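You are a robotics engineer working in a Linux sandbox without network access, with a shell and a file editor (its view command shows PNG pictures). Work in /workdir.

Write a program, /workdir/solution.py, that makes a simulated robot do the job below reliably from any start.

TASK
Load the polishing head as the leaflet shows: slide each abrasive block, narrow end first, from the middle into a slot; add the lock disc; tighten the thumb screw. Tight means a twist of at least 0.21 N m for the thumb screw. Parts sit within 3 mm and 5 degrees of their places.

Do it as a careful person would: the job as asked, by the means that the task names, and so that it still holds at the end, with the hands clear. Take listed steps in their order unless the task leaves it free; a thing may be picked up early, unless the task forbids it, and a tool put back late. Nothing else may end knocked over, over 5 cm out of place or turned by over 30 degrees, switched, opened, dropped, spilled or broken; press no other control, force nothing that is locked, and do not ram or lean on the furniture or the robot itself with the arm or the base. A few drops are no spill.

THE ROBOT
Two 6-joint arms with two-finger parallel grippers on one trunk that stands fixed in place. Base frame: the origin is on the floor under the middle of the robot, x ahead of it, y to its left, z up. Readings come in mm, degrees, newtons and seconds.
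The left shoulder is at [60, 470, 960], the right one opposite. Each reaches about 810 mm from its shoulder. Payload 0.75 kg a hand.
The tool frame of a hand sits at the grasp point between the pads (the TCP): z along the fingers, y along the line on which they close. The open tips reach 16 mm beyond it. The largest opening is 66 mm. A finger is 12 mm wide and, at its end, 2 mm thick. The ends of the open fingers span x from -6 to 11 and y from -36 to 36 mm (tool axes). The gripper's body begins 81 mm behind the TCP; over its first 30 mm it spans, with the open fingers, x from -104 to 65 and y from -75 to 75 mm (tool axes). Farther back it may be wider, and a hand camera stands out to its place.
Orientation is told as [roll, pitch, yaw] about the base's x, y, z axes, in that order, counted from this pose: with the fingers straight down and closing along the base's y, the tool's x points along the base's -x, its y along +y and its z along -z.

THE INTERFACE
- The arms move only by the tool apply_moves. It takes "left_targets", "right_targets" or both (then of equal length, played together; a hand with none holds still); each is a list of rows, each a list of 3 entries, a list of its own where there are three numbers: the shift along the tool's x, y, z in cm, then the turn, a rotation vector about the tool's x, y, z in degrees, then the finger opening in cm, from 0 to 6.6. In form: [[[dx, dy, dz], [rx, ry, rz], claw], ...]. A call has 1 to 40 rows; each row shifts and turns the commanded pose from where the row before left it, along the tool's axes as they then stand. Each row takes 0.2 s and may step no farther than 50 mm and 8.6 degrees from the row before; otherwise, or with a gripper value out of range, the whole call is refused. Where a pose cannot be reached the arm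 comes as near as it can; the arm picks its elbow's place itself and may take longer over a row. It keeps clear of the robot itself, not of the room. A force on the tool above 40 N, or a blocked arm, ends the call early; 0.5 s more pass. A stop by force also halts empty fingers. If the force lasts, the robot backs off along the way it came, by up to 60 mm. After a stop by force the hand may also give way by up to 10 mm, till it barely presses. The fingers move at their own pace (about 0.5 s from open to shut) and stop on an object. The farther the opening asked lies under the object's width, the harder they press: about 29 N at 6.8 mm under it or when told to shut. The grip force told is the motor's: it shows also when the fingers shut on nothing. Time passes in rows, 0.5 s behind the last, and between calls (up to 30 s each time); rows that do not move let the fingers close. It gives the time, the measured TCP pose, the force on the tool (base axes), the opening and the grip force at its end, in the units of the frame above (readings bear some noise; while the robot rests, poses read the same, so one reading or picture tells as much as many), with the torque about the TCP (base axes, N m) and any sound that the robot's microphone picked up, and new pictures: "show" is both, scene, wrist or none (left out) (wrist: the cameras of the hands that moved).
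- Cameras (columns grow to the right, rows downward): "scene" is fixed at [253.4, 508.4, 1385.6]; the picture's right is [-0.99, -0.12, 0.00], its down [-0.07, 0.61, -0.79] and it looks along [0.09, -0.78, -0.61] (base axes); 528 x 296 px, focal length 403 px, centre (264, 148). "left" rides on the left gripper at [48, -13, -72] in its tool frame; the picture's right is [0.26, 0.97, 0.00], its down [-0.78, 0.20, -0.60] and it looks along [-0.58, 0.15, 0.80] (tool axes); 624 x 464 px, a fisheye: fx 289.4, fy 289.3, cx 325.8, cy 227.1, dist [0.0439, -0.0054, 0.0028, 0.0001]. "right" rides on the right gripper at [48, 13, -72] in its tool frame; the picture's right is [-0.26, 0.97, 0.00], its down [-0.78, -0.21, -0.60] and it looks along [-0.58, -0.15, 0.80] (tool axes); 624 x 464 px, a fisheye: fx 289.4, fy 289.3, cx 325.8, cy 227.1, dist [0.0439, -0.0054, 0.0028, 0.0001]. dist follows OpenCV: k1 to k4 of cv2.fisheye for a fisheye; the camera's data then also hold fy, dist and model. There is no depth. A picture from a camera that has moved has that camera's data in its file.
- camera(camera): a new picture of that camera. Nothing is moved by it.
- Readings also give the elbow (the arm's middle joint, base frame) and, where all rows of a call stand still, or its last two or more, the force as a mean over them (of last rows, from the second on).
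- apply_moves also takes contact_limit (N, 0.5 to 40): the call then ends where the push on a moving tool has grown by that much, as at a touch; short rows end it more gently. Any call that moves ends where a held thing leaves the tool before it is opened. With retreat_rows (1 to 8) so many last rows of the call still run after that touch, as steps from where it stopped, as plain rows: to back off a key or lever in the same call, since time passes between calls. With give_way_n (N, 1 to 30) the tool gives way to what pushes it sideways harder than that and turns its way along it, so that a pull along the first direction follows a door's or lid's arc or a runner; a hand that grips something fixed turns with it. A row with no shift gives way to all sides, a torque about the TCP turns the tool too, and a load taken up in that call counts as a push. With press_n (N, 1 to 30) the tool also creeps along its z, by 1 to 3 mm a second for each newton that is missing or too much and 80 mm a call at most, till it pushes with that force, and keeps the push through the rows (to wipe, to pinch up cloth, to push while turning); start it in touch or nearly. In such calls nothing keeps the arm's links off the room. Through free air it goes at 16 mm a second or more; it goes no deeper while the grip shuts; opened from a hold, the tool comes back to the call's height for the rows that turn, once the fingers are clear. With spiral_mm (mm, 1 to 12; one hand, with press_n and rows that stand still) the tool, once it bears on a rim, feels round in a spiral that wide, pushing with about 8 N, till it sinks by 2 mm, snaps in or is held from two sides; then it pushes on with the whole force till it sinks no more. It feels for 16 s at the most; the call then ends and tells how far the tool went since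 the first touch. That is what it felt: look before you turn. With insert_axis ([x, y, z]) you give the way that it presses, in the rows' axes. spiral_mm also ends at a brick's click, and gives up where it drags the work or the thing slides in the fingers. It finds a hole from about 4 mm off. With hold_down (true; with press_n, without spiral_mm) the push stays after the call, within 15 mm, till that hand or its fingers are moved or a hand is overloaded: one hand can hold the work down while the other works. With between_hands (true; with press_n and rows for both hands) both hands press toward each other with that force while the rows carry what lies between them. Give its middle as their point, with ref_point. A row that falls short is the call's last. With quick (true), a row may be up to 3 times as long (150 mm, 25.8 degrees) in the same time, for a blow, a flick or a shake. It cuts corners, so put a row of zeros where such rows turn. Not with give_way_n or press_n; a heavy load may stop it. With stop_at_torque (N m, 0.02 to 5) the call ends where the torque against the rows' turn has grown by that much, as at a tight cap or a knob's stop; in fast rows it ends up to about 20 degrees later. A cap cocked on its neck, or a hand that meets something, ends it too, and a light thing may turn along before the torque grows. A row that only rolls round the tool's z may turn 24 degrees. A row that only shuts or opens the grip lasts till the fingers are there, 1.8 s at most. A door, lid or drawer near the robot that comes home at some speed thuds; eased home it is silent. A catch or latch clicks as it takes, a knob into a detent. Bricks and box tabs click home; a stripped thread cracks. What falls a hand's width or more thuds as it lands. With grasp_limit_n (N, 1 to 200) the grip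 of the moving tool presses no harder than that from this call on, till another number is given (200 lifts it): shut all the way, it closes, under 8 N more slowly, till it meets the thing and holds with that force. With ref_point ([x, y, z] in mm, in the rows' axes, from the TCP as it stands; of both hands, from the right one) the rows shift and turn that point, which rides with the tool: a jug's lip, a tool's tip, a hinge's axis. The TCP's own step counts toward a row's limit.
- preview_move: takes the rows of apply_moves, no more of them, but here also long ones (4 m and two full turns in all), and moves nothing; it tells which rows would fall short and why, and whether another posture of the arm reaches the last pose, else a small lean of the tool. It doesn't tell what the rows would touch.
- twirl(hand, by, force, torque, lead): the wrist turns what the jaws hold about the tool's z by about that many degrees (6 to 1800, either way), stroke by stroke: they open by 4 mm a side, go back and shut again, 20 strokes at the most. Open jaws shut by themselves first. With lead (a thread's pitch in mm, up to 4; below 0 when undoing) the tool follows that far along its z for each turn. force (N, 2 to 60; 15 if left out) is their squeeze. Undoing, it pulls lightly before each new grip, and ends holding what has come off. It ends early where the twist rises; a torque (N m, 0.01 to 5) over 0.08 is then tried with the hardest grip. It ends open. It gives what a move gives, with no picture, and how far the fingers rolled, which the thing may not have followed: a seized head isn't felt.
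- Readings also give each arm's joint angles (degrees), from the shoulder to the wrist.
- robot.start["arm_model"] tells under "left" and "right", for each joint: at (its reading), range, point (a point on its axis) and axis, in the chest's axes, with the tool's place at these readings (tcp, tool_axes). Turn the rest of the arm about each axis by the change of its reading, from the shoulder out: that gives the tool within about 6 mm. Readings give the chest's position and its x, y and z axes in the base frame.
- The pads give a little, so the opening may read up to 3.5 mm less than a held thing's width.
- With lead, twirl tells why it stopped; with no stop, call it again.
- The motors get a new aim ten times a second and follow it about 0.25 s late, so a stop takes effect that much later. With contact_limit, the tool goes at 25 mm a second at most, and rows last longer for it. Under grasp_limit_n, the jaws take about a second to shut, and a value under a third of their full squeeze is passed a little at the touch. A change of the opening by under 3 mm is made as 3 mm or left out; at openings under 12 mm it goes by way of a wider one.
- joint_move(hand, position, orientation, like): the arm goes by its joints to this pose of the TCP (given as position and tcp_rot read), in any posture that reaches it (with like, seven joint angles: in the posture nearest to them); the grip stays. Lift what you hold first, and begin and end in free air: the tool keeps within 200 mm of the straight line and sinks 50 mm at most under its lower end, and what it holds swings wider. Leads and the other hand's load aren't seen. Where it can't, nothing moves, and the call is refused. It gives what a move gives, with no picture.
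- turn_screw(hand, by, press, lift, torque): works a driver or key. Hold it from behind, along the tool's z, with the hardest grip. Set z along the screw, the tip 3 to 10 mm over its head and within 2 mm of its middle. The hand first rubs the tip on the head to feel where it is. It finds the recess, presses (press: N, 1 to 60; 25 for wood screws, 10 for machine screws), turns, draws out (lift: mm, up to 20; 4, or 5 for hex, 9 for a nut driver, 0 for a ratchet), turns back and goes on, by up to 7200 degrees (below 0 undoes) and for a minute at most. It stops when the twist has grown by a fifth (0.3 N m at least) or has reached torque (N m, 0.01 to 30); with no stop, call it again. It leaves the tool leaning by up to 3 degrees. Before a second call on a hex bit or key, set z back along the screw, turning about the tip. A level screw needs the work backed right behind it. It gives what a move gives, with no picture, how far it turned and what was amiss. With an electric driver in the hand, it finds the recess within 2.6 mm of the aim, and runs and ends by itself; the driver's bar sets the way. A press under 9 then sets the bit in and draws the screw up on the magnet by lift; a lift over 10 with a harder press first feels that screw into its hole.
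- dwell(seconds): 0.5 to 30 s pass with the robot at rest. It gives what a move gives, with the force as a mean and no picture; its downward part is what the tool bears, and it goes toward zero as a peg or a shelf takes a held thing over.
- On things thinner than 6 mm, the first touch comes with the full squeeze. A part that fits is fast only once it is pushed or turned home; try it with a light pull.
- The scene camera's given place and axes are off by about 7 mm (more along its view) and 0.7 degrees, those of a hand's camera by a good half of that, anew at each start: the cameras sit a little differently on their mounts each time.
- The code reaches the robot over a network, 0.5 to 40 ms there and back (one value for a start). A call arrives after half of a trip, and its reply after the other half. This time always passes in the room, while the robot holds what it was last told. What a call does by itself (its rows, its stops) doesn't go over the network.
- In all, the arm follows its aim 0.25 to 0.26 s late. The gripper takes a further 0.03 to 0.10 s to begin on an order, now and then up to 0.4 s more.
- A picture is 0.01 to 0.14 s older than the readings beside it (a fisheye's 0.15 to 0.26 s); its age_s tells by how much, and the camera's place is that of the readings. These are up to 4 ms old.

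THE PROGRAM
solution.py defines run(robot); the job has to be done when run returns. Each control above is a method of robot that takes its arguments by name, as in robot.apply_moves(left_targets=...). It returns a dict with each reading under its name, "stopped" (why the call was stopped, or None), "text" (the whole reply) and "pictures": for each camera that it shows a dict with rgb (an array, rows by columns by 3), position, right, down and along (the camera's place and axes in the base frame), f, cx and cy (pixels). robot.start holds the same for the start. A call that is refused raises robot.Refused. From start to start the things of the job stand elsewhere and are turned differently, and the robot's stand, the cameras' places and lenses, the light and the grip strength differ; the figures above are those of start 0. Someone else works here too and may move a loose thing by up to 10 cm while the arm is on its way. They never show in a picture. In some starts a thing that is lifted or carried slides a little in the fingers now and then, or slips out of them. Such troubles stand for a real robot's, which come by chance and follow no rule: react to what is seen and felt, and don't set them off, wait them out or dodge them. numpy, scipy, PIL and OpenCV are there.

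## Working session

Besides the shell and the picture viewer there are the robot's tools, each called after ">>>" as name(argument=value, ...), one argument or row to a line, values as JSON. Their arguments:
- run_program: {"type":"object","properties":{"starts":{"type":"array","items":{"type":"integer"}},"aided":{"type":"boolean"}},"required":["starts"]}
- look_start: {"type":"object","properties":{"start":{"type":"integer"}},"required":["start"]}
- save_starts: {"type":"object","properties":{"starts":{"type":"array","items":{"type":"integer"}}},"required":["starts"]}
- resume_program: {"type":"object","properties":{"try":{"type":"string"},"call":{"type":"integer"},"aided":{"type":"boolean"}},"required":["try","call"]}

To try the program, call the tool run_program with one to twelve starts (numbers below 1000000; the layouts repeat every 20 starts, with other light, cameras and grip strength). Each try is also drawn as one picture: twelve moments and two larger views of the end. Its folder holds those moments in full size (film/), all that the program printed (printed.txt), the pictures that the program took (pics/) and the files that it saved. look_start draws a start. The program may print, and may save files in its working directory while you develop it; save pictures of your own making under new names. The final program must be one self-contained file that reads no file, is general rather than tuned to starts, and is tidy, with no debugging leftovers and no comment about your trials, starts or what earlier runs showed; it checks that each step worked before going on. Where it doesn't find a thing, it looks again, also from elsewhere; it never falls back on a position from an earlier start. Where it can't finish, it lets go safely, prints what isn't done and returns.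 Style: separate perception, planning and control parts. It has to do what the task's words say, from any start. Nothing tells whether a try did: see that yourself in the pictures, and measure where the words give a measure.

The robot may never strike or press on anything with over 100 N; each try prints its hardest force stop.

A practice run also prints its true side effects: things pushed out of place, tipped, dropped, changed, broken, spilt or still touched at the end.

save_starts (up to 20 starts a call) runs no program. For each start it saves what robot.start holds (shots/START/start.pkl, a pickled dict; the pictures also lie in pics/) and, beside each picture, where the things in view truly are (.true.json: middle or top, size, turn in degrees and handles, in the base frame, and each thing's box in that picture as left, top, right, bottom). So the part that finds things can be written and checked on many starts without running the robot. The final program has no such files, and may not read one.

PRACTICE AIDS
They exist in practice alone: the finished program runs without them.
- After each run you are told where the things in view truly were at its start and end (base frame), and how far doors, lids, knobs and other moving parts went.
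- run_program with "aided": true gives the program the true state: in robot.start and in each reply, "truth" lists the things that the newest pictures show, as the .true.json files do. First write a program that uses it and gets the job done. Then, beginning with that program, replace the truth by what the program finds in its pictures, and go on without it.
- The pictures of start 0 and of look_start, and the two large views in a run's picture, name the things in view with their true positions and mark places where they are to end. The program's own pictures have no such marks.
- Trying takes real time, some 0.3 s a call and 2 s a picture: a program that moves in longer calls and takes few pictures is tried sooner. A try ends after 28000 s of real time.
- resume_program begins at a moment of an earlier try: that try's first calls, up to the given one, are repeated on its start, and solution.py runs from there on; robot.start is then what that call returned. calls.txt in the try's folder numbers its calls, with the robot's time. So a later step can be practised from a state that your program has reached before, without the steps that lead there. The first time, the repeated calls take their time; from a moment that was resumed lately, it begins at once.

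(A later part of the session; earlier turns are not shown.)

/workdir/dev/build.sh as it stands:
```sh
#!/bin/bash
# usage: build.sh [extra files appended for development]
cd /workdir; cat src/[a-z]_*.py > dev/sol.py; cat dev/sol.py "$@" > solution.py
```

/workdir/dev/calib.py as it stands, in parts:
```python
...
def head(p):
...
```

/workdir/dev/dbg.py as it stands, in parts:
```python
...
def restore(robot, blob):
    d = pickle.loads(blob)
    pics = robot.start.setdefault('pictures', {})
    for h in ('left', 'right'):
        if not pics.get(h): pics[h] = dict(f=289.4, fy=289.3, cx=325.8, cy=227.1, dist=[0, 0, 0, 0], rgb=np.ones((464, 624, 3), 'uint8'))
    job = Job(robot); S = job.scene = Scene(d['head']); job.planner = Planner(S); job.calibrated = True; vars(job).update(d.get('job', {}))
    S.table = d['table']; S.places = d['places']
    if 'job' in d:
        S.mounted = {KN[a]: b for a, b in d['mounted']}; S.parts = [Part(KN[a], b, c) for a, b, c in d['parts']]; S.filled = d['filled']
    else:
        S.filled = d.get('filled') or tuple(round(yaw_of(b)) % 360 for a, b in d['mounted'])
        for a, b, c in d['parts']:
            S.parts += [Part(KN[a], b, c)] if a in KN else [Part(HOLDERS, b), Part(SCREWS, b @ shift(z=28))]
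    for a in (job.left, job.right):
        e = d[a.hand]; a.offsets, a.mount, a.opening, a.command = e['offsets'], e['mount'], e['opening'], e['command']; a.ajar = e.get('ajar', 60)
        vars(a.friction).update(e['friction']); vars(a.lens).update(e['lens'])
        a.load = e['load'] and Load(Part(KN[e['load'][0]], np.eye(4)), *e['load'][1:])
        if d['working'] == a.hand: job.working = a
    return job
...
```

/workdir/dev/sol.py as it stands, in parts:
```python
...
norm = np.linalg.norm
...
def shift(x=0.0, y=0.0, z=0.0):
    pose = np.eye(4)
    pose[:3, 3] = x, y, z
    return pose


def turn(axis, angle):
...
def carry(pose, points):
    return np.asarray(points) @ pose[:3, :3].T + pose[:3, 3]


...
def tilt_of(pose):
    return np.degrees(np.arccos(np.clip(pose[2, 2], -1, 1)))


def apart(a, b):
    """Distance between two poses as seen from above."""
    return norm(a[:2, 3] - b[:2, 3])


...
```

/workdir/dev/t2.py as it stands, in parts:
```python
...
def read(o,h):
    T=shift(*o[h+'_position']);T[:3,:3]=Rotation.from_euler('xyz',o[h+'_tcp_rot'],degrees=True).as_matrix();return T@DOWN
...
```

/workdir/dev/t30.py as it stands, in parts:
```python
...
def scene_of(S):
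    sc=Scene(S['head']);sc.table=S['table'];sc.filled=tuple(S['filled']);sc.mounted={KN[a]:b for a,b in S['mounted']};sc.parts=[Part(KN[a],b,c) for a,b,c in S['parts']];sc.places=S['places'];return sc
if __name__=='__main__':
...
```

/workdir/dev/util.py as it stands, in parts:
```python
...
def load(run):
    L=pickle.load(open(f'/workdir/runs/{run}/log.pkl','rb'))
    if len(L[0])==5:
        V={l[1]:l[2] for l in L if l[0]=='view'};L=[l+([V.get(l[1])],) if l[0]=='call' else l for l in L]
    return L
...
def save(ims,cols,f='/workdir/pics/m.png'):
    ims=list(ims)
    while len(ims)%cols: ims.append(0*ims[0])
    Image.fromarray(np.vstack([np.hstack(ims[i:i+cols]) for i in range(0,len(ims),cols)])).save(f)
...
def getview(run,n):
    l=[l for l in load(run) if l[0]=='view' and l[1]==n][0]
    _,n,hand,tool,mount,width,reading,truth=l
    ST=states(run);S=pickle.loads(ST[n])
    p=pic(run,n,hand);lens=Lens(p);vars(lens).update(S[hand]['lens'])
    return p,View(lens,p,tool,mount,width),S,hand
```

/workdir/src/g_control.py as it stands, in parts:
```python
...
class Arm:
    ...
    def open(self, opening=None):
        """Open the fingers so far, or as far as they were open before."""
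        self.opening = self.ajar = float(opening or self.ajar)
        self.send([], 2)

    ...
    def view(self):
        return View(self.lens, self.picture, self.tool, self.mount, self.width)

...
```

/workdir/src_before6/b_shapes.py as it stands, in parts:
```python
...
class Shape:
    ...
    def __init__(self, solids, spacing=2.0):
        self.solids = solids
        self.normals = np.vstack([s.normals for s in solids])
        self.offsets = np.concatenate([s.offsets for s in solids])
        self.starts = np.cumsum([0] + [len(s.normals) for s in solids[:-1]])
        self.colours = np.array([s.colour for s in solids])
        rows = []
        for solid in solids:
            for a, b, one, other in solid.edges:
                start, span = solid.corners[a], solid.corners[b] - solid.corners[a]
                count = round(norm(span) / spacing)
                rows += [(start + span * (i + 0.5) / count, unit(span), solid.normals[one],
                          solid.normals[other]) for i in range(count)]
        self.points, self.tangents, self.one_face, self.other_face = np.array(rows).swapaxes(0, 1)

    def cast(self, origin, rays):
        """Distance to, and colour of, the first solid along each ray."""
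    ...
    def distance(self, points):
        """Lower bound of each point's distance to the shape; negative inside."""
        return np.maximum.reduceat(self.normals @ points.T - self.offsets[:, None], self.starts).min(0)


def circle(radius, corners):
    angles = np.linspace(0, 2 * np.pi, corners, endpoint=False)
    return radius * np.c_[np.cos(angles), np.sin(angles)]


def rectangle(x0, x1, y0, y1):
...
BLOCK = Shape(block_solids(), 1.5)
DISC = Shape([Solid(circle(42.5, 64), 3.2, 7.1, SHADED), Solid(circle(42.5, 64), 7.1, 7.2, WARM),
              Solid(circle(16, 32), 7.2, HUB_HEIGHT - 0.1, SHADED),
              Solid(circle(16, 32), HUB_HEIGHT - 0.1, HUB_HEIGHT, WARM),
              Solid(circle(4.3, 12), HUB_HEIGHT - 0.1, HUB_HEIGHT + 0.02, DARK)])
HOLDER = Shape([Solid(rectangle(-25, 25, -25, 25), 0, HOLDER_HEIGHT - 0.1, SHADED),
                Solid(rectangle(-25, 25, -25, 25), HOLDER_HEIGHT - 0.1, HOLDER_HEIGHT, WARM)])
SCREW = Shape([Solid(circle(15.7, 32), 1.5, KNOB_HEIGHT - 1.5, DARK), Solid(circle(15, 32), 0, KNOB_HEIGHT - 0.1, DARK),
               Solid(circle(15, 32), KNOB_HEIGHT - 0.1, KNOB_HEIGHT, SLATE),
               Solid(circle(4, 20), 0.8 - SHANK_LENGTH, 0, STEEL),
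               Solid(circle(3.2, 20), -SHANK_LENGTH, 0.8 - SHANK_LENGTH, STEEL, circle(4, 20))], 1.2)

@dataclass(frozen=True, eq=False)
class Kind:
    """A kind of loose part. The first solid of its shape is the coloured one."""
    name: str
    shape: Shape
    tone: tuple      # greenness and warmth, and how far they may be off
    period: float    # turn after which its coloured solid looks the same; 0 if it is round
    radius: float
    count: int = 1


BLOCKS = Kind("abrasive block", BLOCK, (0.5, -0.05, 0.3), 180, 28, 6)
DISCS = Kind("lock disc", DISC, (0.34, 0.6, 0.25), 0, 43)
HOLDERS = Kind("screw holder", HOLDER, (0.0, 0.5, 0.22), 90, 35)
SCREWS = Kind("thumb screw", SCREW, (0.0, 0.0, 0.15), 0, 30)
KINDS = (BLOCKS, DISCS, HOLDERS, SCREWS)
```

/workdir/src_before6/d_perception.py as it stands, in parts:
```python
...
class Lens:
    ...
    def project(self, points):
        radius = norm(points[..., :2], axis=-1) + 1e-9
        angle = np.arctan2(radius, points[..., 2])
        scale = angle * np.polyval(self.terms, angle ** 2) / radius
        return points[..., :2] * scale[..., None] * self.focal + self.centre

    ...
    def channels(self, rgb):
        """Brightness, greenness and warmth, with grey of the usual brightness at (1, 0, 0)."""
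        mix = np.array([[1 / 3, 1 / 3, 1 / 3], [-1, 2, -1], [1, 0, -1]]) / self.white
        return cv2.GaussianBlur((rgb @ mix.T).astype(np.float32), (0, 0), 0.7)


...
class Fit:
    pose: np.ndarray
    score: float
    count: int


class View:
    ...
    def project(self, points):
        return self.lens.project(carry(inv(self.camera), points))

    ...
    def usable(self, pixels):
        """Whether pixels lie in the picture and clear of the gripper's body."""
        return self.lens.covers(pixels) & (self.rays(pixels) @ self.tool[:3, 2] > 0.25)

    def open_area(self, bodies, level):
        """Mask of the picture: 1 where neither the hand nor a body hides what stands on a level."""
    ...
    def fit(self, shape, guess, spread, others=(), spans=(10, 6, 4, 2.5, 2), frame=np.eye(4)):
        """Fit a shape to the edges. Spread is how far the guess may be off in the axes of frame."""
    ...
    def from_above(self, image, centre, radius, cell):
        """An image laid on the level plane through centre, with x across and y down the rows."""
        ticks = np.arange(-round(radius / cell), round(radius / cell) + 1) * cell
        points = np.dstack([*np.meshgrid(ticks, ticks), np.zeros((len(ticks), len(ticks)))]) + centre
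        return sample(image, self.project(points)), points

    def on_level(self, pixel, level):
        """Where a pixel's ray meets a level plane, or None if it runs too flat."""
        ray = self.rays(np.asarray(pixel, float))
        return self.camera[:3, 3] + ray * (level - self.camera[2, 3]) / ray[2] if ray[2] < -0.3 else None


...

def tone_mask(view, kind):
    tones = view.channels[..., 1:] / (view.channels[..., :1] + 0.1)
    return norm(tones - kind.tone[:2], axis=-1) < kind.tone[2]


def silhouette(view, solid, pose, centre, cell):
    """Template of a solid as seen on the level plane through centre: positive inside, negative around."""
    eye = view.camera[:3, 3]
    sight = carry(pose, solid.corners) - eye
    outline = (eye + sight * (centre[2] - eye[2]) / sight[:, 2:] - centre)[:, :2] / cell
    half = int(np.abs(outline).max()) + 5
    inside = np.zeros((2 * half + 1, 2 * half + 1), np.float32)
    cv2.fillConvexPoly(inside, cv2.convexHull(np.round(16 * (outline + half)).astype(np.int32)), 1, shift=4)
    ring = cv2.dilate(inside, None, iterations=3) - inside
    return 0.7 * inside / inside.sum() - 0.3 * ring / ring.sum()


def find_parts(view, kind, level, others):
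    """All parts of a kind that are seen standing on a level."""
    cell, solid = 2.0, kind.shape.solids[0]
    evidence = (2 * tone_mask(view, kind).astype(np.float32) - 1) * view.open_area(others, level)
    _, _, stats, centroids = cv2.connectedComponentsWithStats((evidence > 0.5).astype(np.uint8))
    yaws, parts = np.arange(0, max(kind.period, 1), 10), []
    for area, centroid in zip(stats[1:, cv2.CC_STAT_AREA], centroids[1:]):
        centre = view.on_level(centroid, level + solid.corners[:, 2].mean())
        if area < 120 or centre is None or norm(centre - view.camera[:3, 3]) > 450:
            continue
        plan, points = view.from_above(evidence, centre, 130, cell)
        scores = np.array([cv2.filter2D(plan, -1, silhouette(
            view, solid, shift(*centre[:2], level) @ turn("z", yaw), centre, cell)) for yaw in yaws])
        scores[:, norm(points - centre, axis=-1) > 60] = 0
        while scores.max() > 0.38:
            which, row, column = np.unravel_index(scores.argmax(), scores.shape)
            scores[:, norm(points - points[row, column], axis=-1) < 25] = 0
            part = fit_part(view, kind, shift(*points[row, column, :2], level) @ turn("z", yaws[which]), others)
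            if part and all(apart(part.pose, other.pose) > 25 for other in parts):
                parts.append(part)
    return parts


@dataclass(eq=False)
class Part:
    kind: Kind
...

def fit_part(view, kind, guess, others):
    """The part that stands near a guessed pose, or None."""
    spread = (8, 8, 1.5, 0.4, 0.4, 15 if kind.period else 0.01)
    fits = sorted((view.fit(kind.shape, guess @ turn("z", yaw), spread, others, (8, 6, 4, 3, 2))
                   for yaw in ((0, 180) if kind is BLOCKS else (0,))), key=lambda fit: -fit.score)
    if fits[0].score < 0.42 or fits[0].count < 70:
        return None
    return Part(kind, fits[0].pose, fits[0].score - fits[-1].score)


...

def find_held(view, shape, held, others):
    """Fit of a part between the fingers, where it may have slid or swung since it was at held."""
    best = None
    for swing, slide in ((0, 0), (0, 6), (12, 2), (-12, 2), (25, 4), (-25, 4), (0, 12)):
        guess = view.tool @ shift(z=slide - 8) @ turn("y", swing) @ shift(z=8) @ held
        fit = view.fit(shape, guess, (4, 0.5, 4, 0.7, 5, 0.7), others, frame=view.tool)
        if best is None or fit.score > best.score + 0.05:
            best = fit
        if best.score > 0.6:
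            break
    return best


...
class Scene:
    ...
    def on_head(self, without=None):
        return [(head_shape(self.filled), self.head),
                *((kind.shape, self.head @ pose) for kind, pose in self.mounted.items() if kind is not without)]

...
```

View /workdir/pics/m.png

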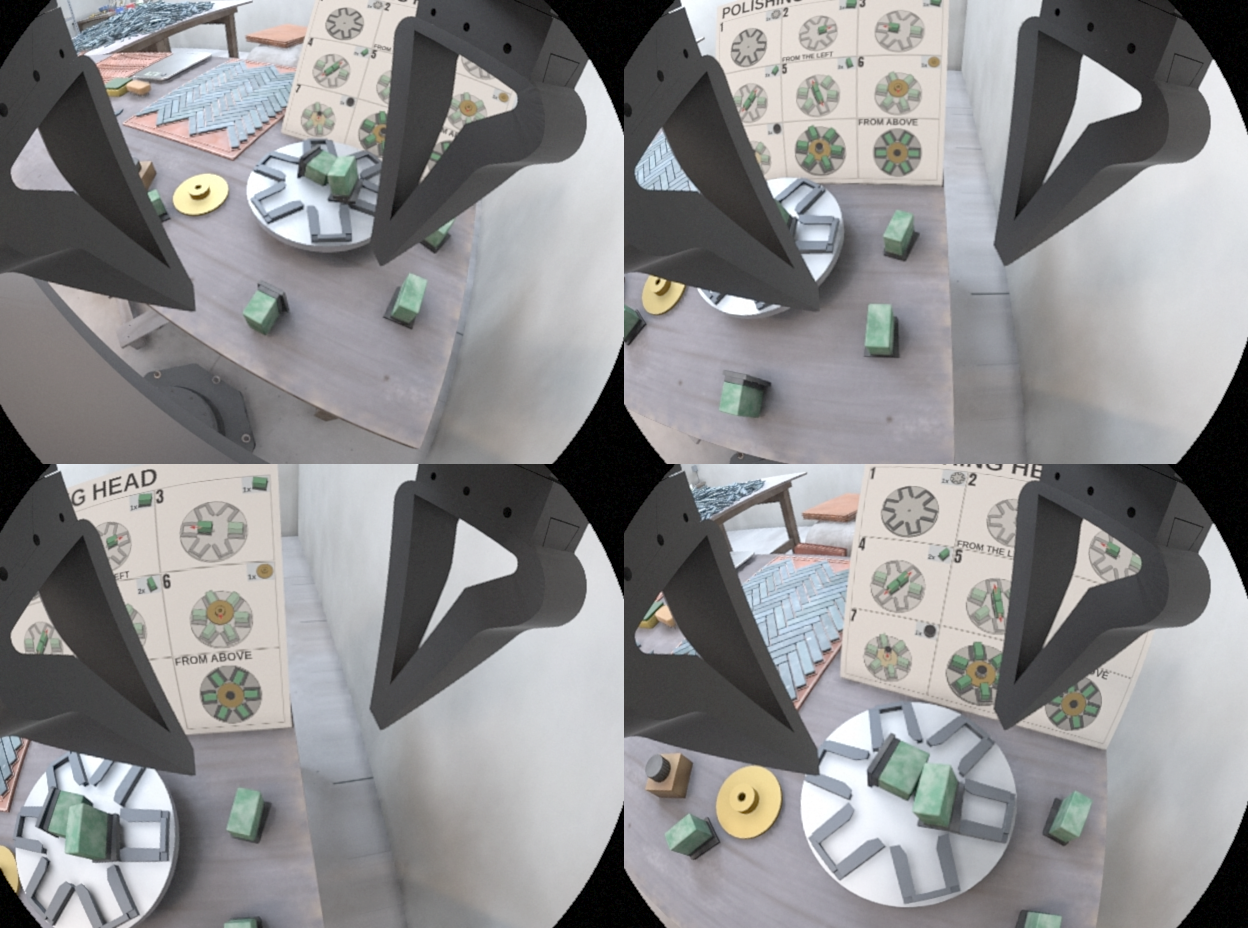

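```bash
cd /workdir && cat > /tmp/ed.py <<'E'
def sub(f, a, b, n=1):
    f = '/workdir/src/' + f
    s = open(f).read(); assert s.count(a) == n, (f, a, s.count(a)); open(f, 'w').write(s.replace(a, b))
def between(f, a, b, new):
    """replace from the start of a up to (not including) b"""
    f = '/workdir/src/' + f
    s = open(f).read(); assert s.count(a) == 1, (a, s.count(a)); i = s.index(a); j = s.index(b, i + 1); open(f, 'w').write(s[:i] + new + s[j:])
E
python - <<'E'
import sys; sys.path.insert(0, '/tmp')
from ed import *
f = 'b_shapes.py'
sub(f, '''        self.colours = np.array([s.colour for s in solids])
''', '''        self.colours = np.array([s.colour for s in solids])
        self.middle = solids[0].corners.mean(0)
''')
sub(f, '''self.offsets[:, None], self.starts).min(0)

''', '''self.offsets[:, None], self.starts).min(0)

    def laid(self, tilt, spin=0.0):
        """Pose of the shape on a level, tipped toward x, with the middle of its first solid above the origin."""
        rotation = turn("y", tilt) @ turn("z", -spin)
        return shift(*-carry(rotation, self.middle)[:2], -carry(rotation, self.points)[:, 2].min()) @ rotation

''')
between(f, '@dataclass(frozen=True, eq=False)\nclass Kind', 'KINDS =', '''@dataclass(frozen=True, eq=False)
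class Kind:
    """A kind of loose part. The first solid of its shape is the coloured one."""
    name: str
    shape: Shape
    tone: tuple      # greenness and warmth, and how far they may be off
    period: float    # turn after which its coloured solid looks the same; 0 if it is round
    radius: float
    stances: tuple   # tilts and spins in which it may lie after a fall
    count: int = 1


BLOCKS = Kind("abrasive block", BLOCK, (0.5, -0.05, 0.3), 180, 28, ((0, 0), (91, 0), (99, 90), (180, 0)), 6)
DISCS = Kind("lock disc", DISC, (0.34, 0.6, 0.25), 0, 43, ((0, 0), (25, 0)))
HOLDERS = Kind("screw holder", HOLDER, (0.0, 0.5, 0.22), 90, 35, ())
SCREWS = Kind("thumb screw", SCREW, (0.0, 0.0, 0.2), 0, 30, ((0, 0), (64, 0), (90, 0), (180, 0)))
''')
f = 'd_perception.py'
between(f, 'def tone_mask(', 'def silhouette', '''def tone_mask(view, kind):
    tones = view.channels[..., 1:] / (view.channels[..., :1] + 0.1)
    return norm(tones - kind.tone[:2], axis=-1) < kind.tone[2]


def darker_than_around(view, mask):
    shade = np.log(view.channels[..., 0].clip(0) + 0.05)
    wide = cv2.blur(np.dstack([shade * mask, mask]), (121, 121))
    return wide[..., 0] / (wide[..., 1] + 1e-3) - shade > 0.12


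def colour_share(view, kind, pose, others):
    """Share of a part's coloured solid that shows its colour; nan unless most of it is in view."""
    points = carry(pose, 0.7 * kind.shape.solids[0].corners + 0.3 * kind.shape.middle)
    pixels = view.project(points)
    seen = view.usable(pixels) & (view.cast(others, pixels)[0] > norm(points - view.camera[:3, 3], axis=1))
    columns, rows = pixels[seen].astype(int).T
    return tone_mask(view, kind)[rows, columns].mean() if seen.mean() > 0.7 else np.nan


''')
between(f, 'def find_parts(', '@dataclass(eq=False)\nclass Part', '''def guess_parts(view, kind, level, others):
    """Poses on a level at which a part of a kind would show as a patch of its colour does."""
    cell, solid = 2.0, kind.shape.solids[0]
    area = view.open_area(others, level)
    mask = tone_mask(view, kind) & (darker_than_around(view, area) if kind is SCREWS else True)
    evidence = (2 * mask.astype(np.float32) - 1) * area
    _, _, stats, centroids = cv2.connectedComponentsWithStats((evidence > 0.5).astype(np.uint8))
    poses = [turn("z", yaw) @ kind.shape.laid(0) for yaw in np.arange(0, max(kind.period, 1), 10)]
    guesses = []
    for size, centroid in zip(stats[1:, cv2.CC_STAT_AREA], centroids[1:]):
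        centre = view.on_level(centroid, level + carry(poses[0], kind.shape.middle)[2])
        if size < 120 or centre is None or norm(centre - view.camera[:3, 3]) > 450:
            continue
        plan, points = view.from_above(evidence, centre, 130, cell)
        scores = np.array([cv2.filter2D(plan, -1, silhouette(view, solid, shift(*centre[:2], level) @ pose, centre, cell))
                           for pose in poses])
        scores[:, norm(points - centre, axis=-1) > 60] = 0
        while scores.max() > 0.38:
            which, row, column = np.unravel_index(scores.argmax(), scores.shape)
            scores[:, norm(points - points[row, column], axis=-1) < 25] = 0
            guess = shift(*points[row, column, :2], level) @ poses[which]
            if all(apart(guess, other) > 8 for other in guesses):
                guesses.append(guess)
    return guesses


''')
sub(f, '''    pose: np.ndarray
    lead: float = 0.0 ''', '''    pose: np.ndarray
    score: float = 0.0
    lead: float = 0.0 ''')
between(f, 'def fit_part(', 'def find_held', '''def fit_part(view, kind, guess, others, askew=False):
    """The part that stands near a guessed pose, or None. Unless it is askew, it keeps its level."""
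    spread = (8, 8, 6, 12, 12, 15) if askew or tilt_of(guess) > 4 else (8, 8, 1.5, 0.4, 0.4, 15 if kind.period else 0.01)
    fits = sorted((view.fit(kind.shape, guess @ turn("z", yaw), spread, others, (8, 6, 4, 3, 2))
                   for yaw in ((0, 180) if kind is BLOCKS else (0,))), key=lambda fit: -fit.score)
    best = fits[0]
    least = 0.3 if kind is SCREWS and colour_share(view, kind, best.pose, others) > 0.9 else 0.42
    if best.score < least or best.count < 70:
        return None
    return Part(kind, best.pose, best.score, best.score - fits[-1].score)


def fit_fallen(view, kind, guess, level, others):
    """The part that lies on a level, in any stance, where a standing one was guessed; or None."""
    pixel = view.project(carry(guess, kind.shape.middle))
    fits = []
    for tilt, spin in kind.stances:
        stance = kind.shape.laid(tilt, spin)
        middle = view.on_level(pixel, level + carry(stance, kind.shape.middle)[2])
        for yaw in np.arange(0, 360 if tilt % 180 else max(kind.period, 1), 20):
            pose = shift(*middle[:2], level) @ turn("z", yaw) @ stance
            fits.append(view.fit(kind.shape, pose, (6, 6, 3, 6, 6, 10), others, (8, 6, 4, 3)))
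    fits.sort(key=lambda fit: -fit.score)
    parts = filter(None, (fit_part(view, kind, fit.pose, others, askew=True) for fit in fits[:4]))
    return max(parts, key=lambda part: part.score, default=None)


def is_gone(view, part, others):
    """Whether a part that was not found has its place in plain view, with none of its colour there."""
    share, distance = colour_share(view, part.kind, part.pose, others), norm(part.pose[:3, 3] - view.camera[:3, 3])
    return share <= 1 and distance < 190 if part.kind is SCREWS else share < 0.25 and distance < 390


''')
E
dev/build.sh; cd dev; cat > t36.py <<'E'
from t30 import *
run=sys.argv[1];kind={'b':BLOCKS,'s':SCREWS,'d':DISCS}[sys.argv[2]];lo,hi=int(sys.argv[3]),int(sys.argv[4])
for l in load(run):
    if l[0]!='view' or not lo<=l[1]<=hi: continue
    p,v,S,hand=getview(run,l[1]);sc=scene_of(S)
    T=[t for t in l[7] or [] if t['name']==kind.name]
    fixed=sc.on_head()+[(q.kind.shape,q.pose) for q in sc.parts if q.kind is not kind]
    def tell(q):
        if q is None: return '   -'
        c=carry(q.pose,[0,0,20 if kind is BLOCKS else -3.7]);t=min(T,key=lambda t:norm(c-t['centre']),default=None)
        return f"{q.score:.2f} tilt {tilt_of(q.pose):4.0f}"+(f"/{t['tilt']:3d} err {(c-t['centre']).round()}" if t else f' at {c.round()}')+f" low {carry(q.pose,kind.shape.points)[:,2].min()-level:.0f}"
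    for level in (sc.table,sc.head[2,3]):
        for g in guess_parts(v,kind,level,fixed):
            if (apart(g,sc.head)<100)!=(level>sc.table): continue
            t0=time.time();a=fit_part(v,kind,g,fixed);b=fit_fallen(v,kind,g,level,fixed) if a is None or a.score<.7 else None
            print(l[1],'P' if level>sc.table else 'T',g[:2,3].round(),'d',round(norm(g[:3,3]-v.camera[:3,3])),'|',tell(a),'|',tell(b),'|',round(time.time()-t0,1))
E
sed -i 's/Part(KN\[a\],b,c)/Part(KN[a],b,lead=c)/' t30.py; sed -i 's/Part(KN\[a\], b, c)/Part(KN[a], b, lead=c)/g' dbg.py; OMP_NUM_THREADS=1 python t36.py 036_start3 b 111 140
```

```text
111 T [350.  -3.] d 223 | 0.78 tilt    0/  0 err [ 4. -0. -3.] low 0 |    - | 0.1
113 T [348.  -3.] d 306 | 0.82 tilt    0/  0 err [ 3. -1. -4.] low -1 |    - | 0.1
113 P [ 478. -244.] d 323 |    - | 0.78 tilt   19/ 18 err [ 5. -2. -5.] low -3 | 1.8
113 P [ 484. -218.] d 313 |    - | 0.44 tilt  153/ 97 err [ -1. -20.  14.] low 5 | 2.5
113 P [ 484. -192.] d 302 |    - | 0.69 tilt   94/ 97 err [ 5. -1. -4.] low -1 | 2.5
115 T [ 303. -227.] d 310 |    - | 0.86 tilt   91/ 92 err [ 6. -2. -8.] low -5 | 2.4
115 T [ 382. -361.] d 377 | 0.88 tilt    0/  0 err [ 5. -1. -4.] low -0 |    - | 0.1
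115 T [ 500. -371.] d 437 | 0.86 tilt    0/  0 err [ 6. -1. -4.] low -1 |    - | 0.1
115 T [349.  -2.] d 360 | 0.79 tilt    0/  0 err [ 3.  1. -3.] low 0 |    - | 0.1
115 P [ 479. -238.] d 349 |    - | 0.83 tilt   18/ 18 err [ 4.  0. -2.] low 1 | 2.6
115 P [ 483. -202.] d 347 |    - | 0.73 tilt   94/ 97 err [ 4.  1. -2.] low 1 | 2.2
117 T [ 300. -226.] d 324 |    - | 0.74 tilt   91/ 92 err [ 6.  2. -9.] low -6 | 2.7
117 T [ 382. -359.] d 346 | 0.84 tilt    0/  0 err [ 4.  0. -3.] low 0 |    - | 0.1
117 P [ 482. -235.] d 377 |    - | 0.54 tilt   20/ 18 err [ 5.  1. -3.] low -0 | 2.5
117 P [ 482. -209.] d 383 |    - | 0.61 tilt   96/ 97 err [ 7.  2. -5.] low -2 | 2.4
119 T [ 297. -232.] d 339 |    - | 0.70 tilt   91/ 92 err [ 3.  0. -4.] low -0 | 2.4
119 T [ 382. -359.] d 310 | 0.75 tilt    0/  0 err [ 3. -0. -3.] low 1 |    - | 0.1
119 T [ 500. -371.] d 361 | 0.79 tilt    0/  0 err [ 5.  1. -4.] low -0 |    - | 0.1
121 T [ 497. -372.] d 305 | 0.79 tilt    0/  0 err [ 3. -0. -4.] low -1 |    - | 0.1
121 P [ 475. -233.] d 311 |    - | 0.51 tilt   15/ 18 err [ 3.  2. -6.] low -4 | 2.4
121 P [ 487. -211.] d 326 |    - | 0.70 tilt   95/ 97 err [ 3.  5. -8.] low -4 | 2.5
123 T [348.  -2.] d 388 | 0.82 tilt    0/  0 err [ 2.  0. -3.] low 1 |    - | 0.1
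123 T [ 500. -373.] d 336 | 0.87 tilt    0/  0 err [ 4. -1. -4.] low -1 |    - | 0.1
123 P [ 475. -238.] d 262 |    - | 0.56 tilt   93/ 18 err [ 6. -5.  2.] low 9 | 2.2
123 P [ 489. -204.] d 270 |    - | 0.74 tilt   95/ 97 err [ 6.  1. -7.] low -8 | 2.2
125 T [ 498. -372.] d 303 | 0.81 tilt    0/  0 err [ 2. -0. -4.] low -1 |    - | 0.1
127 T [ 382. -359.] d 314 | 0.78 tilt    0/  0 err [ 2. -0. -2.] low 1 |    - | 0.1
127 T [ 500. -372.] d 361 | 0.86 tilt    0/  0 err [ 4.  0. -3.] low 0 |    - | 0.1
129 T [ 301. -226.] d 344 | 0.45 tilt    0/ 92 err [ 6.  2. -5.] low -0 | 0.69 tilt   92/ 92 err [ 4.  1. -5.] low -1 | 2.0
129 T [ 382. -359.] d 372 | 0.80 tilt    0/  0 err [ 3.  0. -2.] low 1 |    - | 0.1
129 T [ 500. -371.] d 453 | 0.77 tilt    0/  0 err [ 6.  0. -4.] low -1 |    - | 0.1
129 T [ 474. -367.] d 433 |    - | 0.78 tilt    2/  0 err [ 7.  0. -5.] low -2 | 2.5
129 T [ 526. -377.] d 473 |    - | 0.77 tilt    1/  0 err [10.  0. -7.] low -4 | 2.6
131 T [ 302. -227.] d 341 |    - | 0.67 tilt   93/ 92 err [ 4. -0. -2.] low 1 | 2.8
131 T [350.   1.] d 424 | 0.77 tilt    0/  0 err [ 4.  2. -3.] low 0 |    - | 0.1
131 P [ 485. -237.] d 435 |    - | 0.71 tilt   18/ 18 err [ 7.  0. -3.] low -1 | 2.7
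131 P [ 479. -201.] d 430 |    - | 0.77 tilt   96/ 97 err [15.  2. -9.] low -8 | 2.3
131 P [ 459. -237.] d 414 |    - | 0.56 tilt   75/ 18 err [-5.  0.  2.] low 0 | 2.3
133 T [ 299. -226.] d 353 |    - | 0.77 tilt   91/ 92 err [ 7. -5. -9.] low -6 | 2.6
133 T [ 383. -359.] d 459 | 0.84 tilt    0/  0 err [ 6. -2. -4.] low -1 |    - | 0.1
133 T [349.  -2.] d 339 | 0.82 tilt    0/  0 err [ 4.  0. -3.] low -0 |    - | 0.1
137 T [349.  -3.] d 328 | 0.85 tilt    0/  0 err [ 3. -1. -4.] low -0 |    - | 0.1
137 P [ 478. -248.] d 459 | 0.52 tilt    0/ 18 err [ 6. -5. -6.] low 1 | 0.58 tilt   81/ 18 err [5. 3. 0.] low 5 | 2.5
137 P [ 482. -284.] d 490 |    - | 0.47 tilt  153/ 18 err [ 15. -44. -12.] low -10 | 2.2
137 P [ 474. -222.] d 438 |    - | 0.58 tilt   81/ 18 err [4. 6. 2.] low 7 | 2.3
```

```bash
cd /workdir/dev; for r in 031 032 033; do echo == $r; OMP_NUM_THREADS=1 python t36.py ${r}_start5 s 9 30; done
```

```text
== 031
10 T [ 483. -216.] d 198 |    - |    - | 2.8
10 T [ 451. -190.] d 188 |    - |    - | 2.4
12 T [ 387. -381.] d 281 |    - |    - | 3.2
12 T [ 329. -381.] d 274 |    - |    - | 2.8
12 T [ 258. -172.] d 288 |    - | 0.31 tilt   91/  0 err [-141.   71.   -4.] low 2 | 3.0
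12 T [ 282. -190.] d 277 |    - | 0.33 tilt   90/  0 err [-121.   50.    4.] low 10 | 3.1
12 T [ 282. -216.] d 269 |    - |    - | 2.9
12 T [ 284. -242.] d 263 |    - | 0.43 tilt  101/  0 err [-121.   15.   -6.] low -3 | 2.4
12 T [ 415. -381.] d 289 |    - |    - | 2.8
12 T [ 435. -331.] d 283 |    - | 0.48 tilt   99/  0 err [  57. -103.   -9.] low -5 | 3.0
12 T [315. -52.] d 347 |    - | 0.33 tilt   53/  0 err [-80. 206. -13.] low -6 | 2.6
12 T [ 396. -262.] d 268 |    - |    - | 3.0
12 T [ 495. -217.] d 316 |    - |    - | 2.6
12 T [ 521. -219.] d 330 |    - |    - | 2.5
14 T [ 390. -265.] d 216 |    - |    - | 2.8
14 T [ 513. -226.] d 300 |    - |    - | 2.8
14 T [ 487. -220.] d 285 |    - |    - | 3.0
14 T [ 461. -204.] d 276 |    - |    - | 2.6
16 T [ 386. -256.] d 185 |    - |    - | 3.0
16 T [ 477. -217.] d 256 |    - |    - | 2.7
16 T [ 455. -201.] d 244 |    - | 0.31 tilt   85/  0 err [ 77.  60. -11.] low -3 | 2.9
16 T [ 443. -179.] d 245 |    - |    - | 2.8
16 T [ 503. -215.] d 277 |    - |    - | 2.6
== 032
10 T [ 449. -254.] d 165 | 0.36 tilt    0/180 err [-6. -6. -3.] low -1 | 0.82 tilt  178/180 err [ 7. -0.  2.] low 3 | 2.6
10 T [ 464. -205.] d 188 |    - |    - | 2.8
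10 T [ 488. -217.] d 198 |    - | 0.32 tilt   42/180 err [33. 27.  2.] low 7 | 2.9
12 T [ 387. -378.] d 280 |    - |    - | 3.2
12 T [ 329. -380.] d 273 |    - |    - | 3.2
12 T [ 259. -172.] d 288 |    - | 0.33 tilt   91/180 err [-200.   70.   -1.] low 5 | 3.2
12 T [ 283. -190.] d 276 |    - | 0.34 tilt   94/180 err [-186.   52.    1.] low 7 | 3.5
12 T [ 283. -216.] d 268 |    - |    - | 3.2
12 T [ 285. -242.] d 263 |    - | 0.49 tilt   94/180 err [-182.   19.   -5.] low -0 | 2.5
12 T [ 413. -379.] d 287 |    - |    - | 3.4
12 T [ 435. -331.] d 283 |    - | 0.46 tilt   97/180 err [  -9. -100.   -6.] low -1 | 3.2
12 T [315. -50.] d 347 |    - | 0.31 tilt   59/180 err [-145.  207.  -11.] low -2 | 2.7
12 T [ 453. -249.] d 289 | 0.50 tilt    0/180 err [-3. -1. -3.] low -2 | 0.82 tilt    1/180 err [  6.   2. -23.] low -22 | 3.3
12 T [ 483. -213.] d 310 |    - |    - | 2.8
12 T [ 461. -197.] d 304 |    - |    - | 2.7
14 T [ 445. -259.] d 247 | 0.34 tilt    0/180 err [-8. -7. -4.] low -3 | 0.85 tilt  179/180 err [6. 1. 1.] low 3 | 3.9
14 T [ 459. -207.] d 275 |    - |    - | 3.9
14 T [ 487. -223.] d 285 |    - |    - | 3.7
14 T [ 514. -221.] d 304 |    - |    - | 2.6
16 T [ 438. -254.] d 220 | 0.33 tilt    0/180 err [-17.  -3.  -3.] low -1 | 0.83 tilt  179/180 err [ 7. -0. -0.] low 1 | 2.8
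16 T [ 466. -214.] d 249 |    - |    - | 2.7
16 T [ 448. -196.] d 242 |    - |    - | 2.6
16 T [ 487. -218.] d 263 |    - |    - | 2.7
== 033
10 T [ 293. -301.] d 163 |    - |    - | 2.1
10 T [ 378. -243.] d 132 |    - | 0.45 tilt   62/ 64 err [ 8. -1.  2.] low 2 | 2.8
10 T [ 498. -214.] d 191 |    - |    - | 2.3
12 T [ 293. -301.] d 163 |    - |    - | 2.0
12 T [ 380. -243.] d 133 |    - | 0.43 tilt   61/ 64 err [ 8. -1.  2.] low 2 | 2.6
12 T [ 498. -214.] d 191 |    - |    - | 2.3
15 T [ 389. -378.] d 287 |    - |    - | 3.1
15 T [ 328. -335.] d 269 |    - | 0.46 tilt  100/ 64 err [-47. -95.   2.] low -3 | 3.2
15 T [ 330. -377.] d 280 |    - |    - | 2.5
15 T [ 282. -182.] d 284 |    - | 0.45 tilt   78/ 64 err [-106.   75.    6.] low 5 | 3.2
15 T [ 262. -166.] d 294 |    - | 0.35 tilt   99/ 64 err [-123.   85.    6.] low 1 | 3.0
15 T [ 284. -208.] d 276 |    - |    - | 3.0
15 T [ 421. -377.] d 296 |    - |    - | 3.1
15 T [ 374. -250.] d 269 | 0.36 tilt    0/ 64 err [0. 9. 8.] low 0 | 0.73 tilt   60/ 64 err [6. 0. 2.] low 2 | 3.1
15 T [ 519. -220.] d 332 |    - |    - | 2.8
15 T [ 469. -206.] d 309 |    - | 0.38 tilt  120/ 64 err [96. 78.  6.] low -4 | 3.0
15 T [ 493. -216.] d 318 |    - |    - | 2.5
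17 T [ 371. -259.] d 214 |    - | 0.68 tilt   61/ 64 err [ 7. -0.  1.] low 1 | 3.1
17 T [ 513. -224.] d 305 |    - |    - | 2.8
17 T [ 461. -206.] d 279 |    - |    - | 3.1
17 T [ 483. -222.] d 285 |    - |    - | 3.1
19 T [ 368. -253.] d 175 |    - | 0.64 tilt   61/ 64 err [ 7. -1.  1.] low 1 | 3.2
19 T [ 481. -219.] d 259 |    - |    - | 3.1
19 T [ 455. -203.] d 244 |    - |    - | 3.1
19 T [ 439. -181.] d 241 |    - |    - | 2.9
```

```bash
cd /workdir/dev; cat > t37.py <<'E'
from t30 import *
ims=[]
for a in sys.argv[1:]:
    run,n=a.split(':');p,v,S,hand=getview(run,int(n));sc=scene_of(S)
    area=v.open_area(sc.on_head(),sc.table)
    m=tone_mask(v,SCREWS)&darker_than_around(v,area)&(area>.5)
    im=(255*(p['rgb']/255.)**.7).astype('uint8');im[m,0]=200;ims.append(im[::-1,::-1][150:])
save(ims,2)
E
python t37.py 031_start5:{10,12,14,16} 033_start5:{12,19}
```

```text
(no output)
```

View /workdir/pics/m.png

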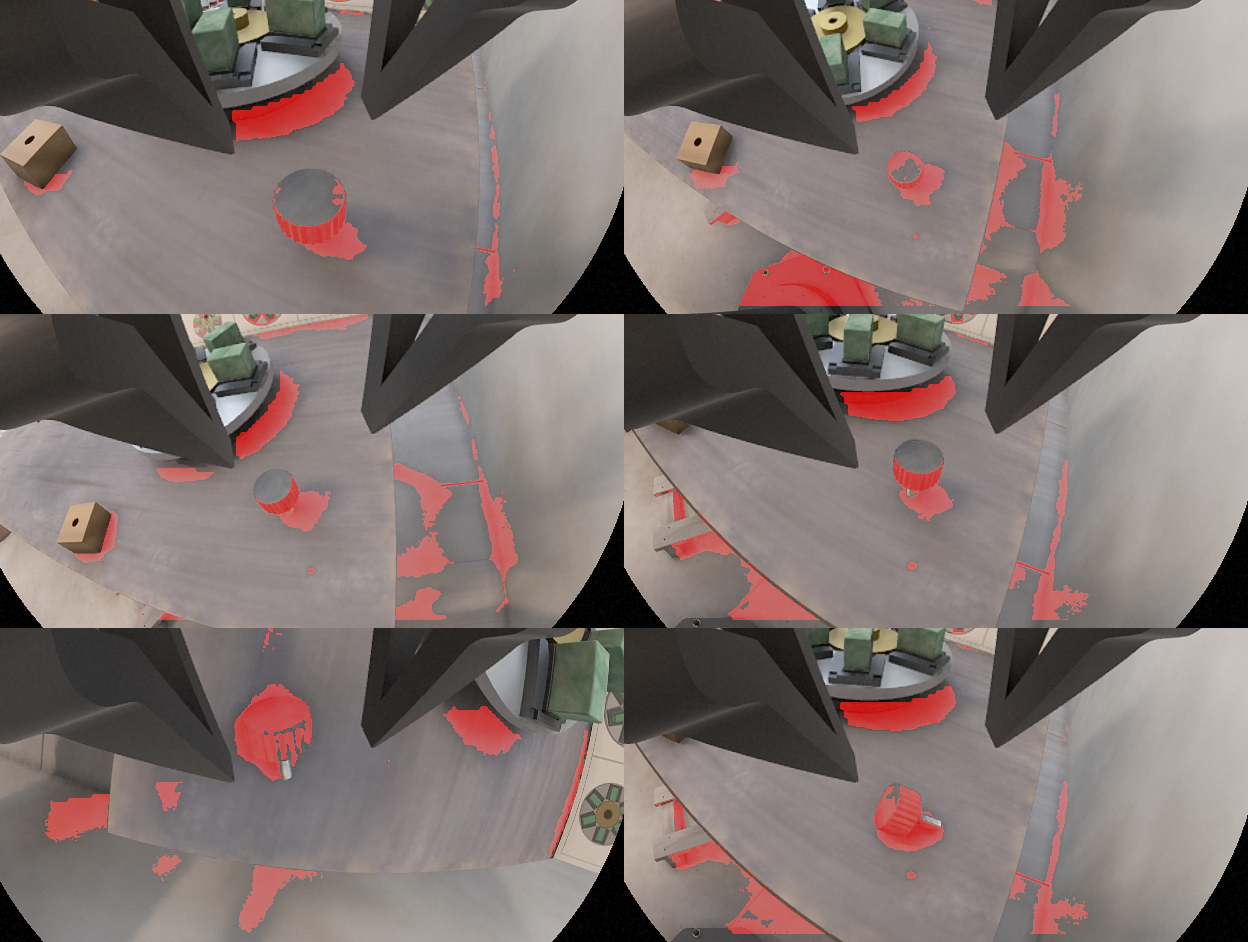

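```bash
cd /workdir/dev; cat > t37.py <<'E'
from t30 import *
ims=[]
for a in sys.argv[1:]:
    run,n=a.split(':');p,v,S,hand=getview(run,int(n));sc=scene_of(S)
    c=cv2.GaussianBlur(v.channels,(0,0),1.2);t=c[...,1:]/(c[...,:1]+.1)
    sh=np.log(v.channels[...,0].clip(0)+.05);g=norm(np.dstack(np.gradient(sh)),axis=-1)
    row=[(255*(p['rgb']/255.)**.7).astype('uint8')]+[np.dstack([x.clip(0,255).astype('uint8')]*3) for x in (128+t[...,0]*900,g*4000)]
    ims+=[cv2.resize(r[::-1,::-1][150:],None,fx=.7,fy=.7,interpolation=cv2.INTER_AREA) for r in row]
for k in (2,3,4,6,7,12,13,14,15):
    run=f'028_start{k}';n=[l[1] for l in load(run) if l[0]=='view' and l[2]=='right' and l[1]>28][0]
    p,v,S,hand=getview(run,n);ims.append(cv2.resize((255*(p['rgb']/255.)**.7).astype('uint8')[::-1,::-1][150:],None,fx=.7,fy=.7,interpolation=cv2.INTER_AREA))
save(ims,3)
E
python t37.py 031_start5:{12,16} 033_start5:12
```

```text
(no output)
```

View /workdir/pics/m.png

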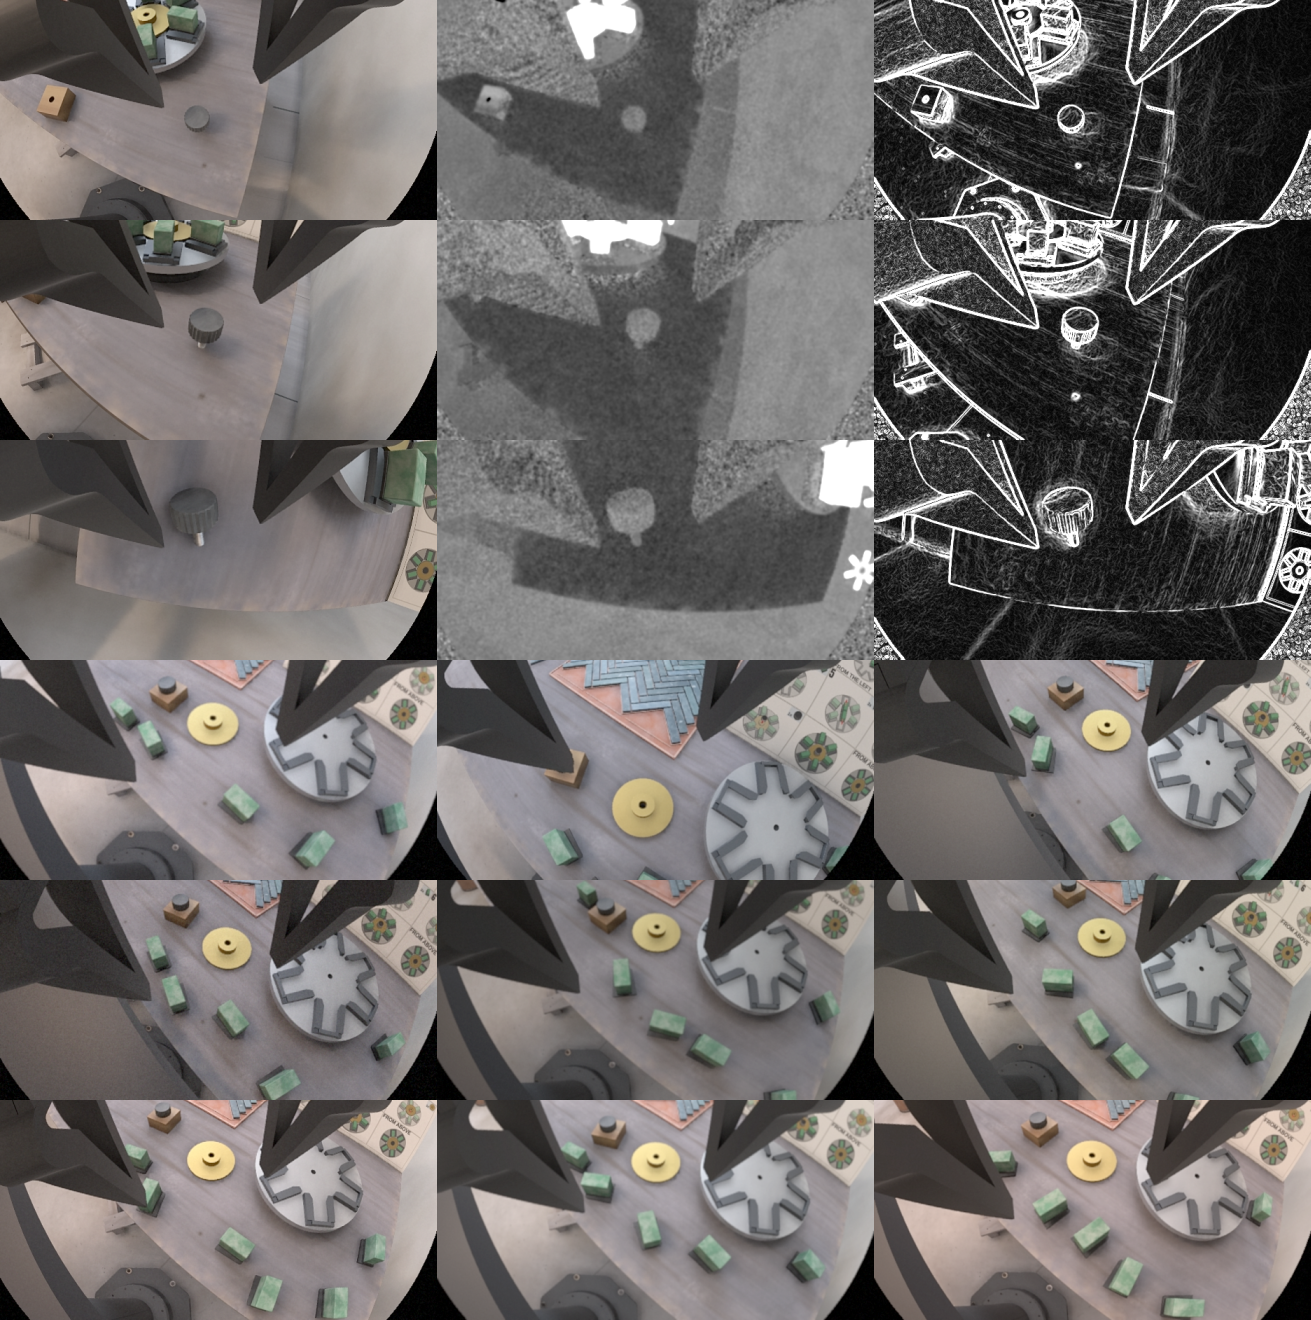

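```bash
cd /workdir && python - <<'E'
import sys; sys.path.insert(0, '/tmp')
from ed import *
f = 'd_perception.py'
between(f, 'def darker_than_around', 'def colour_share', '''def unlike_table(view):
    """Pixels that are rather dark and lack the table's mauve tinge."""
    bright, green, _ = cv2.split(cv2.GaussianBlur(view.channels, (0, 0), 1.2))
    green = green / (bright + 0.1)
    return (bright < 0.85) & (green > np.percentile(green[bright > 0.4 * bright.mean()], 12) + 0.035)


''')
sub(f, '''    area = view.open_area(others, level)
    mask = tone_mask(view, kind) & (darker_than_around(view, area) if kind is SCREWS else True)
    evidence = (2 * mask.astype(np.float32) - 1) * area
''', '''    mask, least = tone_mask(view, kind), 0.38
    if kind is SCREWS:
        mask, least = mask & unlike_table(view), 0.6
    evidence = (2 * mask.astype(np.float32) - 1) * view.open_area(others, level)
''')
sub(f, 'while scores.max() > 0.38:', 'while scores.max() > least:')
E
dev/build.sh; cd dev;  for r in 031 032 033; do echo == $r; OMP_NUM_THREADS=1 python t36.py ${r}_start5 s 9 30; done
```

```text
== 031
10 T [ 469. -337.] d 187 |    - |    - | 3.5
10 T [ 404. -244.] d 143 | 0.85 tilt    0/  0 err [ 8. -1.  1.] low 2 |    - | 0.1
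12 T [ 282. -129.] d 304 |    - |    - | 3.2
12 T [ 403. -243.] d 272 | 0.86 tilt    0/  0 err [ 7.  1. -0.] low 1 |    - | 0.1
14 T [ 403. -243.] d 229 | 0.88 tilt    0/  0 err [7. 1. 0.] low 2 |    - | 0.1
16 T [ 440. -354.] d 229 |    - |    - | 2.9
16 T [ 404. -245.] d 198 | 0.89 tilt    0/  0 err [ 7. -0. -0.] low 1 |    - | 0.1
== 032
10 T [ 491. -342.] d 199 |    - |    - | 3.1
12 T [ 281. -128.] d 303 |    - |    - | 3.4
== 033
15 T [ 368. -413.] d 297 |    - |    - | 3.3
15 T [ 377. -247.] d 270 | 0.37 tilt    0/ 64 err [0. 9. 8.] low 0 | 0.73 tilt   60/ 64 err [7. 1. 2.] low 2 | 3.1
19 T [ 447. -355.] d 233 |    - |    - | 2.9
```

```bash
cd /workdir/dev; cat > t37.py <<'E'
from t30 import *
ims=[]
for a in sys.argv[1:]:
    run,n=a.split(':');p,v,S,hand=getview(run,int(n));sc=scene_of(S)
    area=v.open_area(sc.on_head(),sc.table)
    m=tone_mask(v,SCREWS)&unlike_table(v)&(area>.5)
    b,g,_=cv2.split(cv2.GaussianBlur(v.channels,(0,0),1.2));g=g/(b+.1)
    c=np.array([t for t in [l for l in load(run) if l[0]=='view' and l[1]==int(n)][0][7] if t['name']=='thumb screw'][0]['centre'])+[7,0,-3]
    u=v.project(c).astype(int);w=np.s_[u[1]-5:u[1]+5,u[0]-5:u[0]+5]
    print(a,np.percentile(g[b>.4*b.mean()],[5,12,30,50]).round(3)*100,100*np.percentile(g[w],[10,50,90]),b[w].mean())
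    im=(255*(p['rgb']/255.)**.7).astype('uint8');im[m,0]=200;ims.append(im[::-1,::-1][200:400,150:450])
save(ims,3)
E
python t37.py 032_start5:{10,12,16} 033_start5:{12,17,19}
```

```text
032_start5:10 [-6.7 -6.3 -5.5 -1.5] [-0.57  0.44  0.99] 0.5346217
032_start5:12 [-6.6 -6.1 -2.3  0.3] [-0.25  0.88  1.77] 0.5194708
032_start5:16 [-6.5 -6.1 -4.   0.5] [-0.2   0.4   1.06] 0.6826817
033_start5:12 [-6.8 -6.4 -5.6 -1.9] [0.89 1.68 2.76] 0.376782
033_start5:17 [-6.7 -6.3 -4.7 -0.8] [-4.6  -0.54  1.29] 0.23520336
033_start5:19 [-6.5 -6.  -3.7  0.5] [0.97 2.23 3.  ] 0.33421534
```

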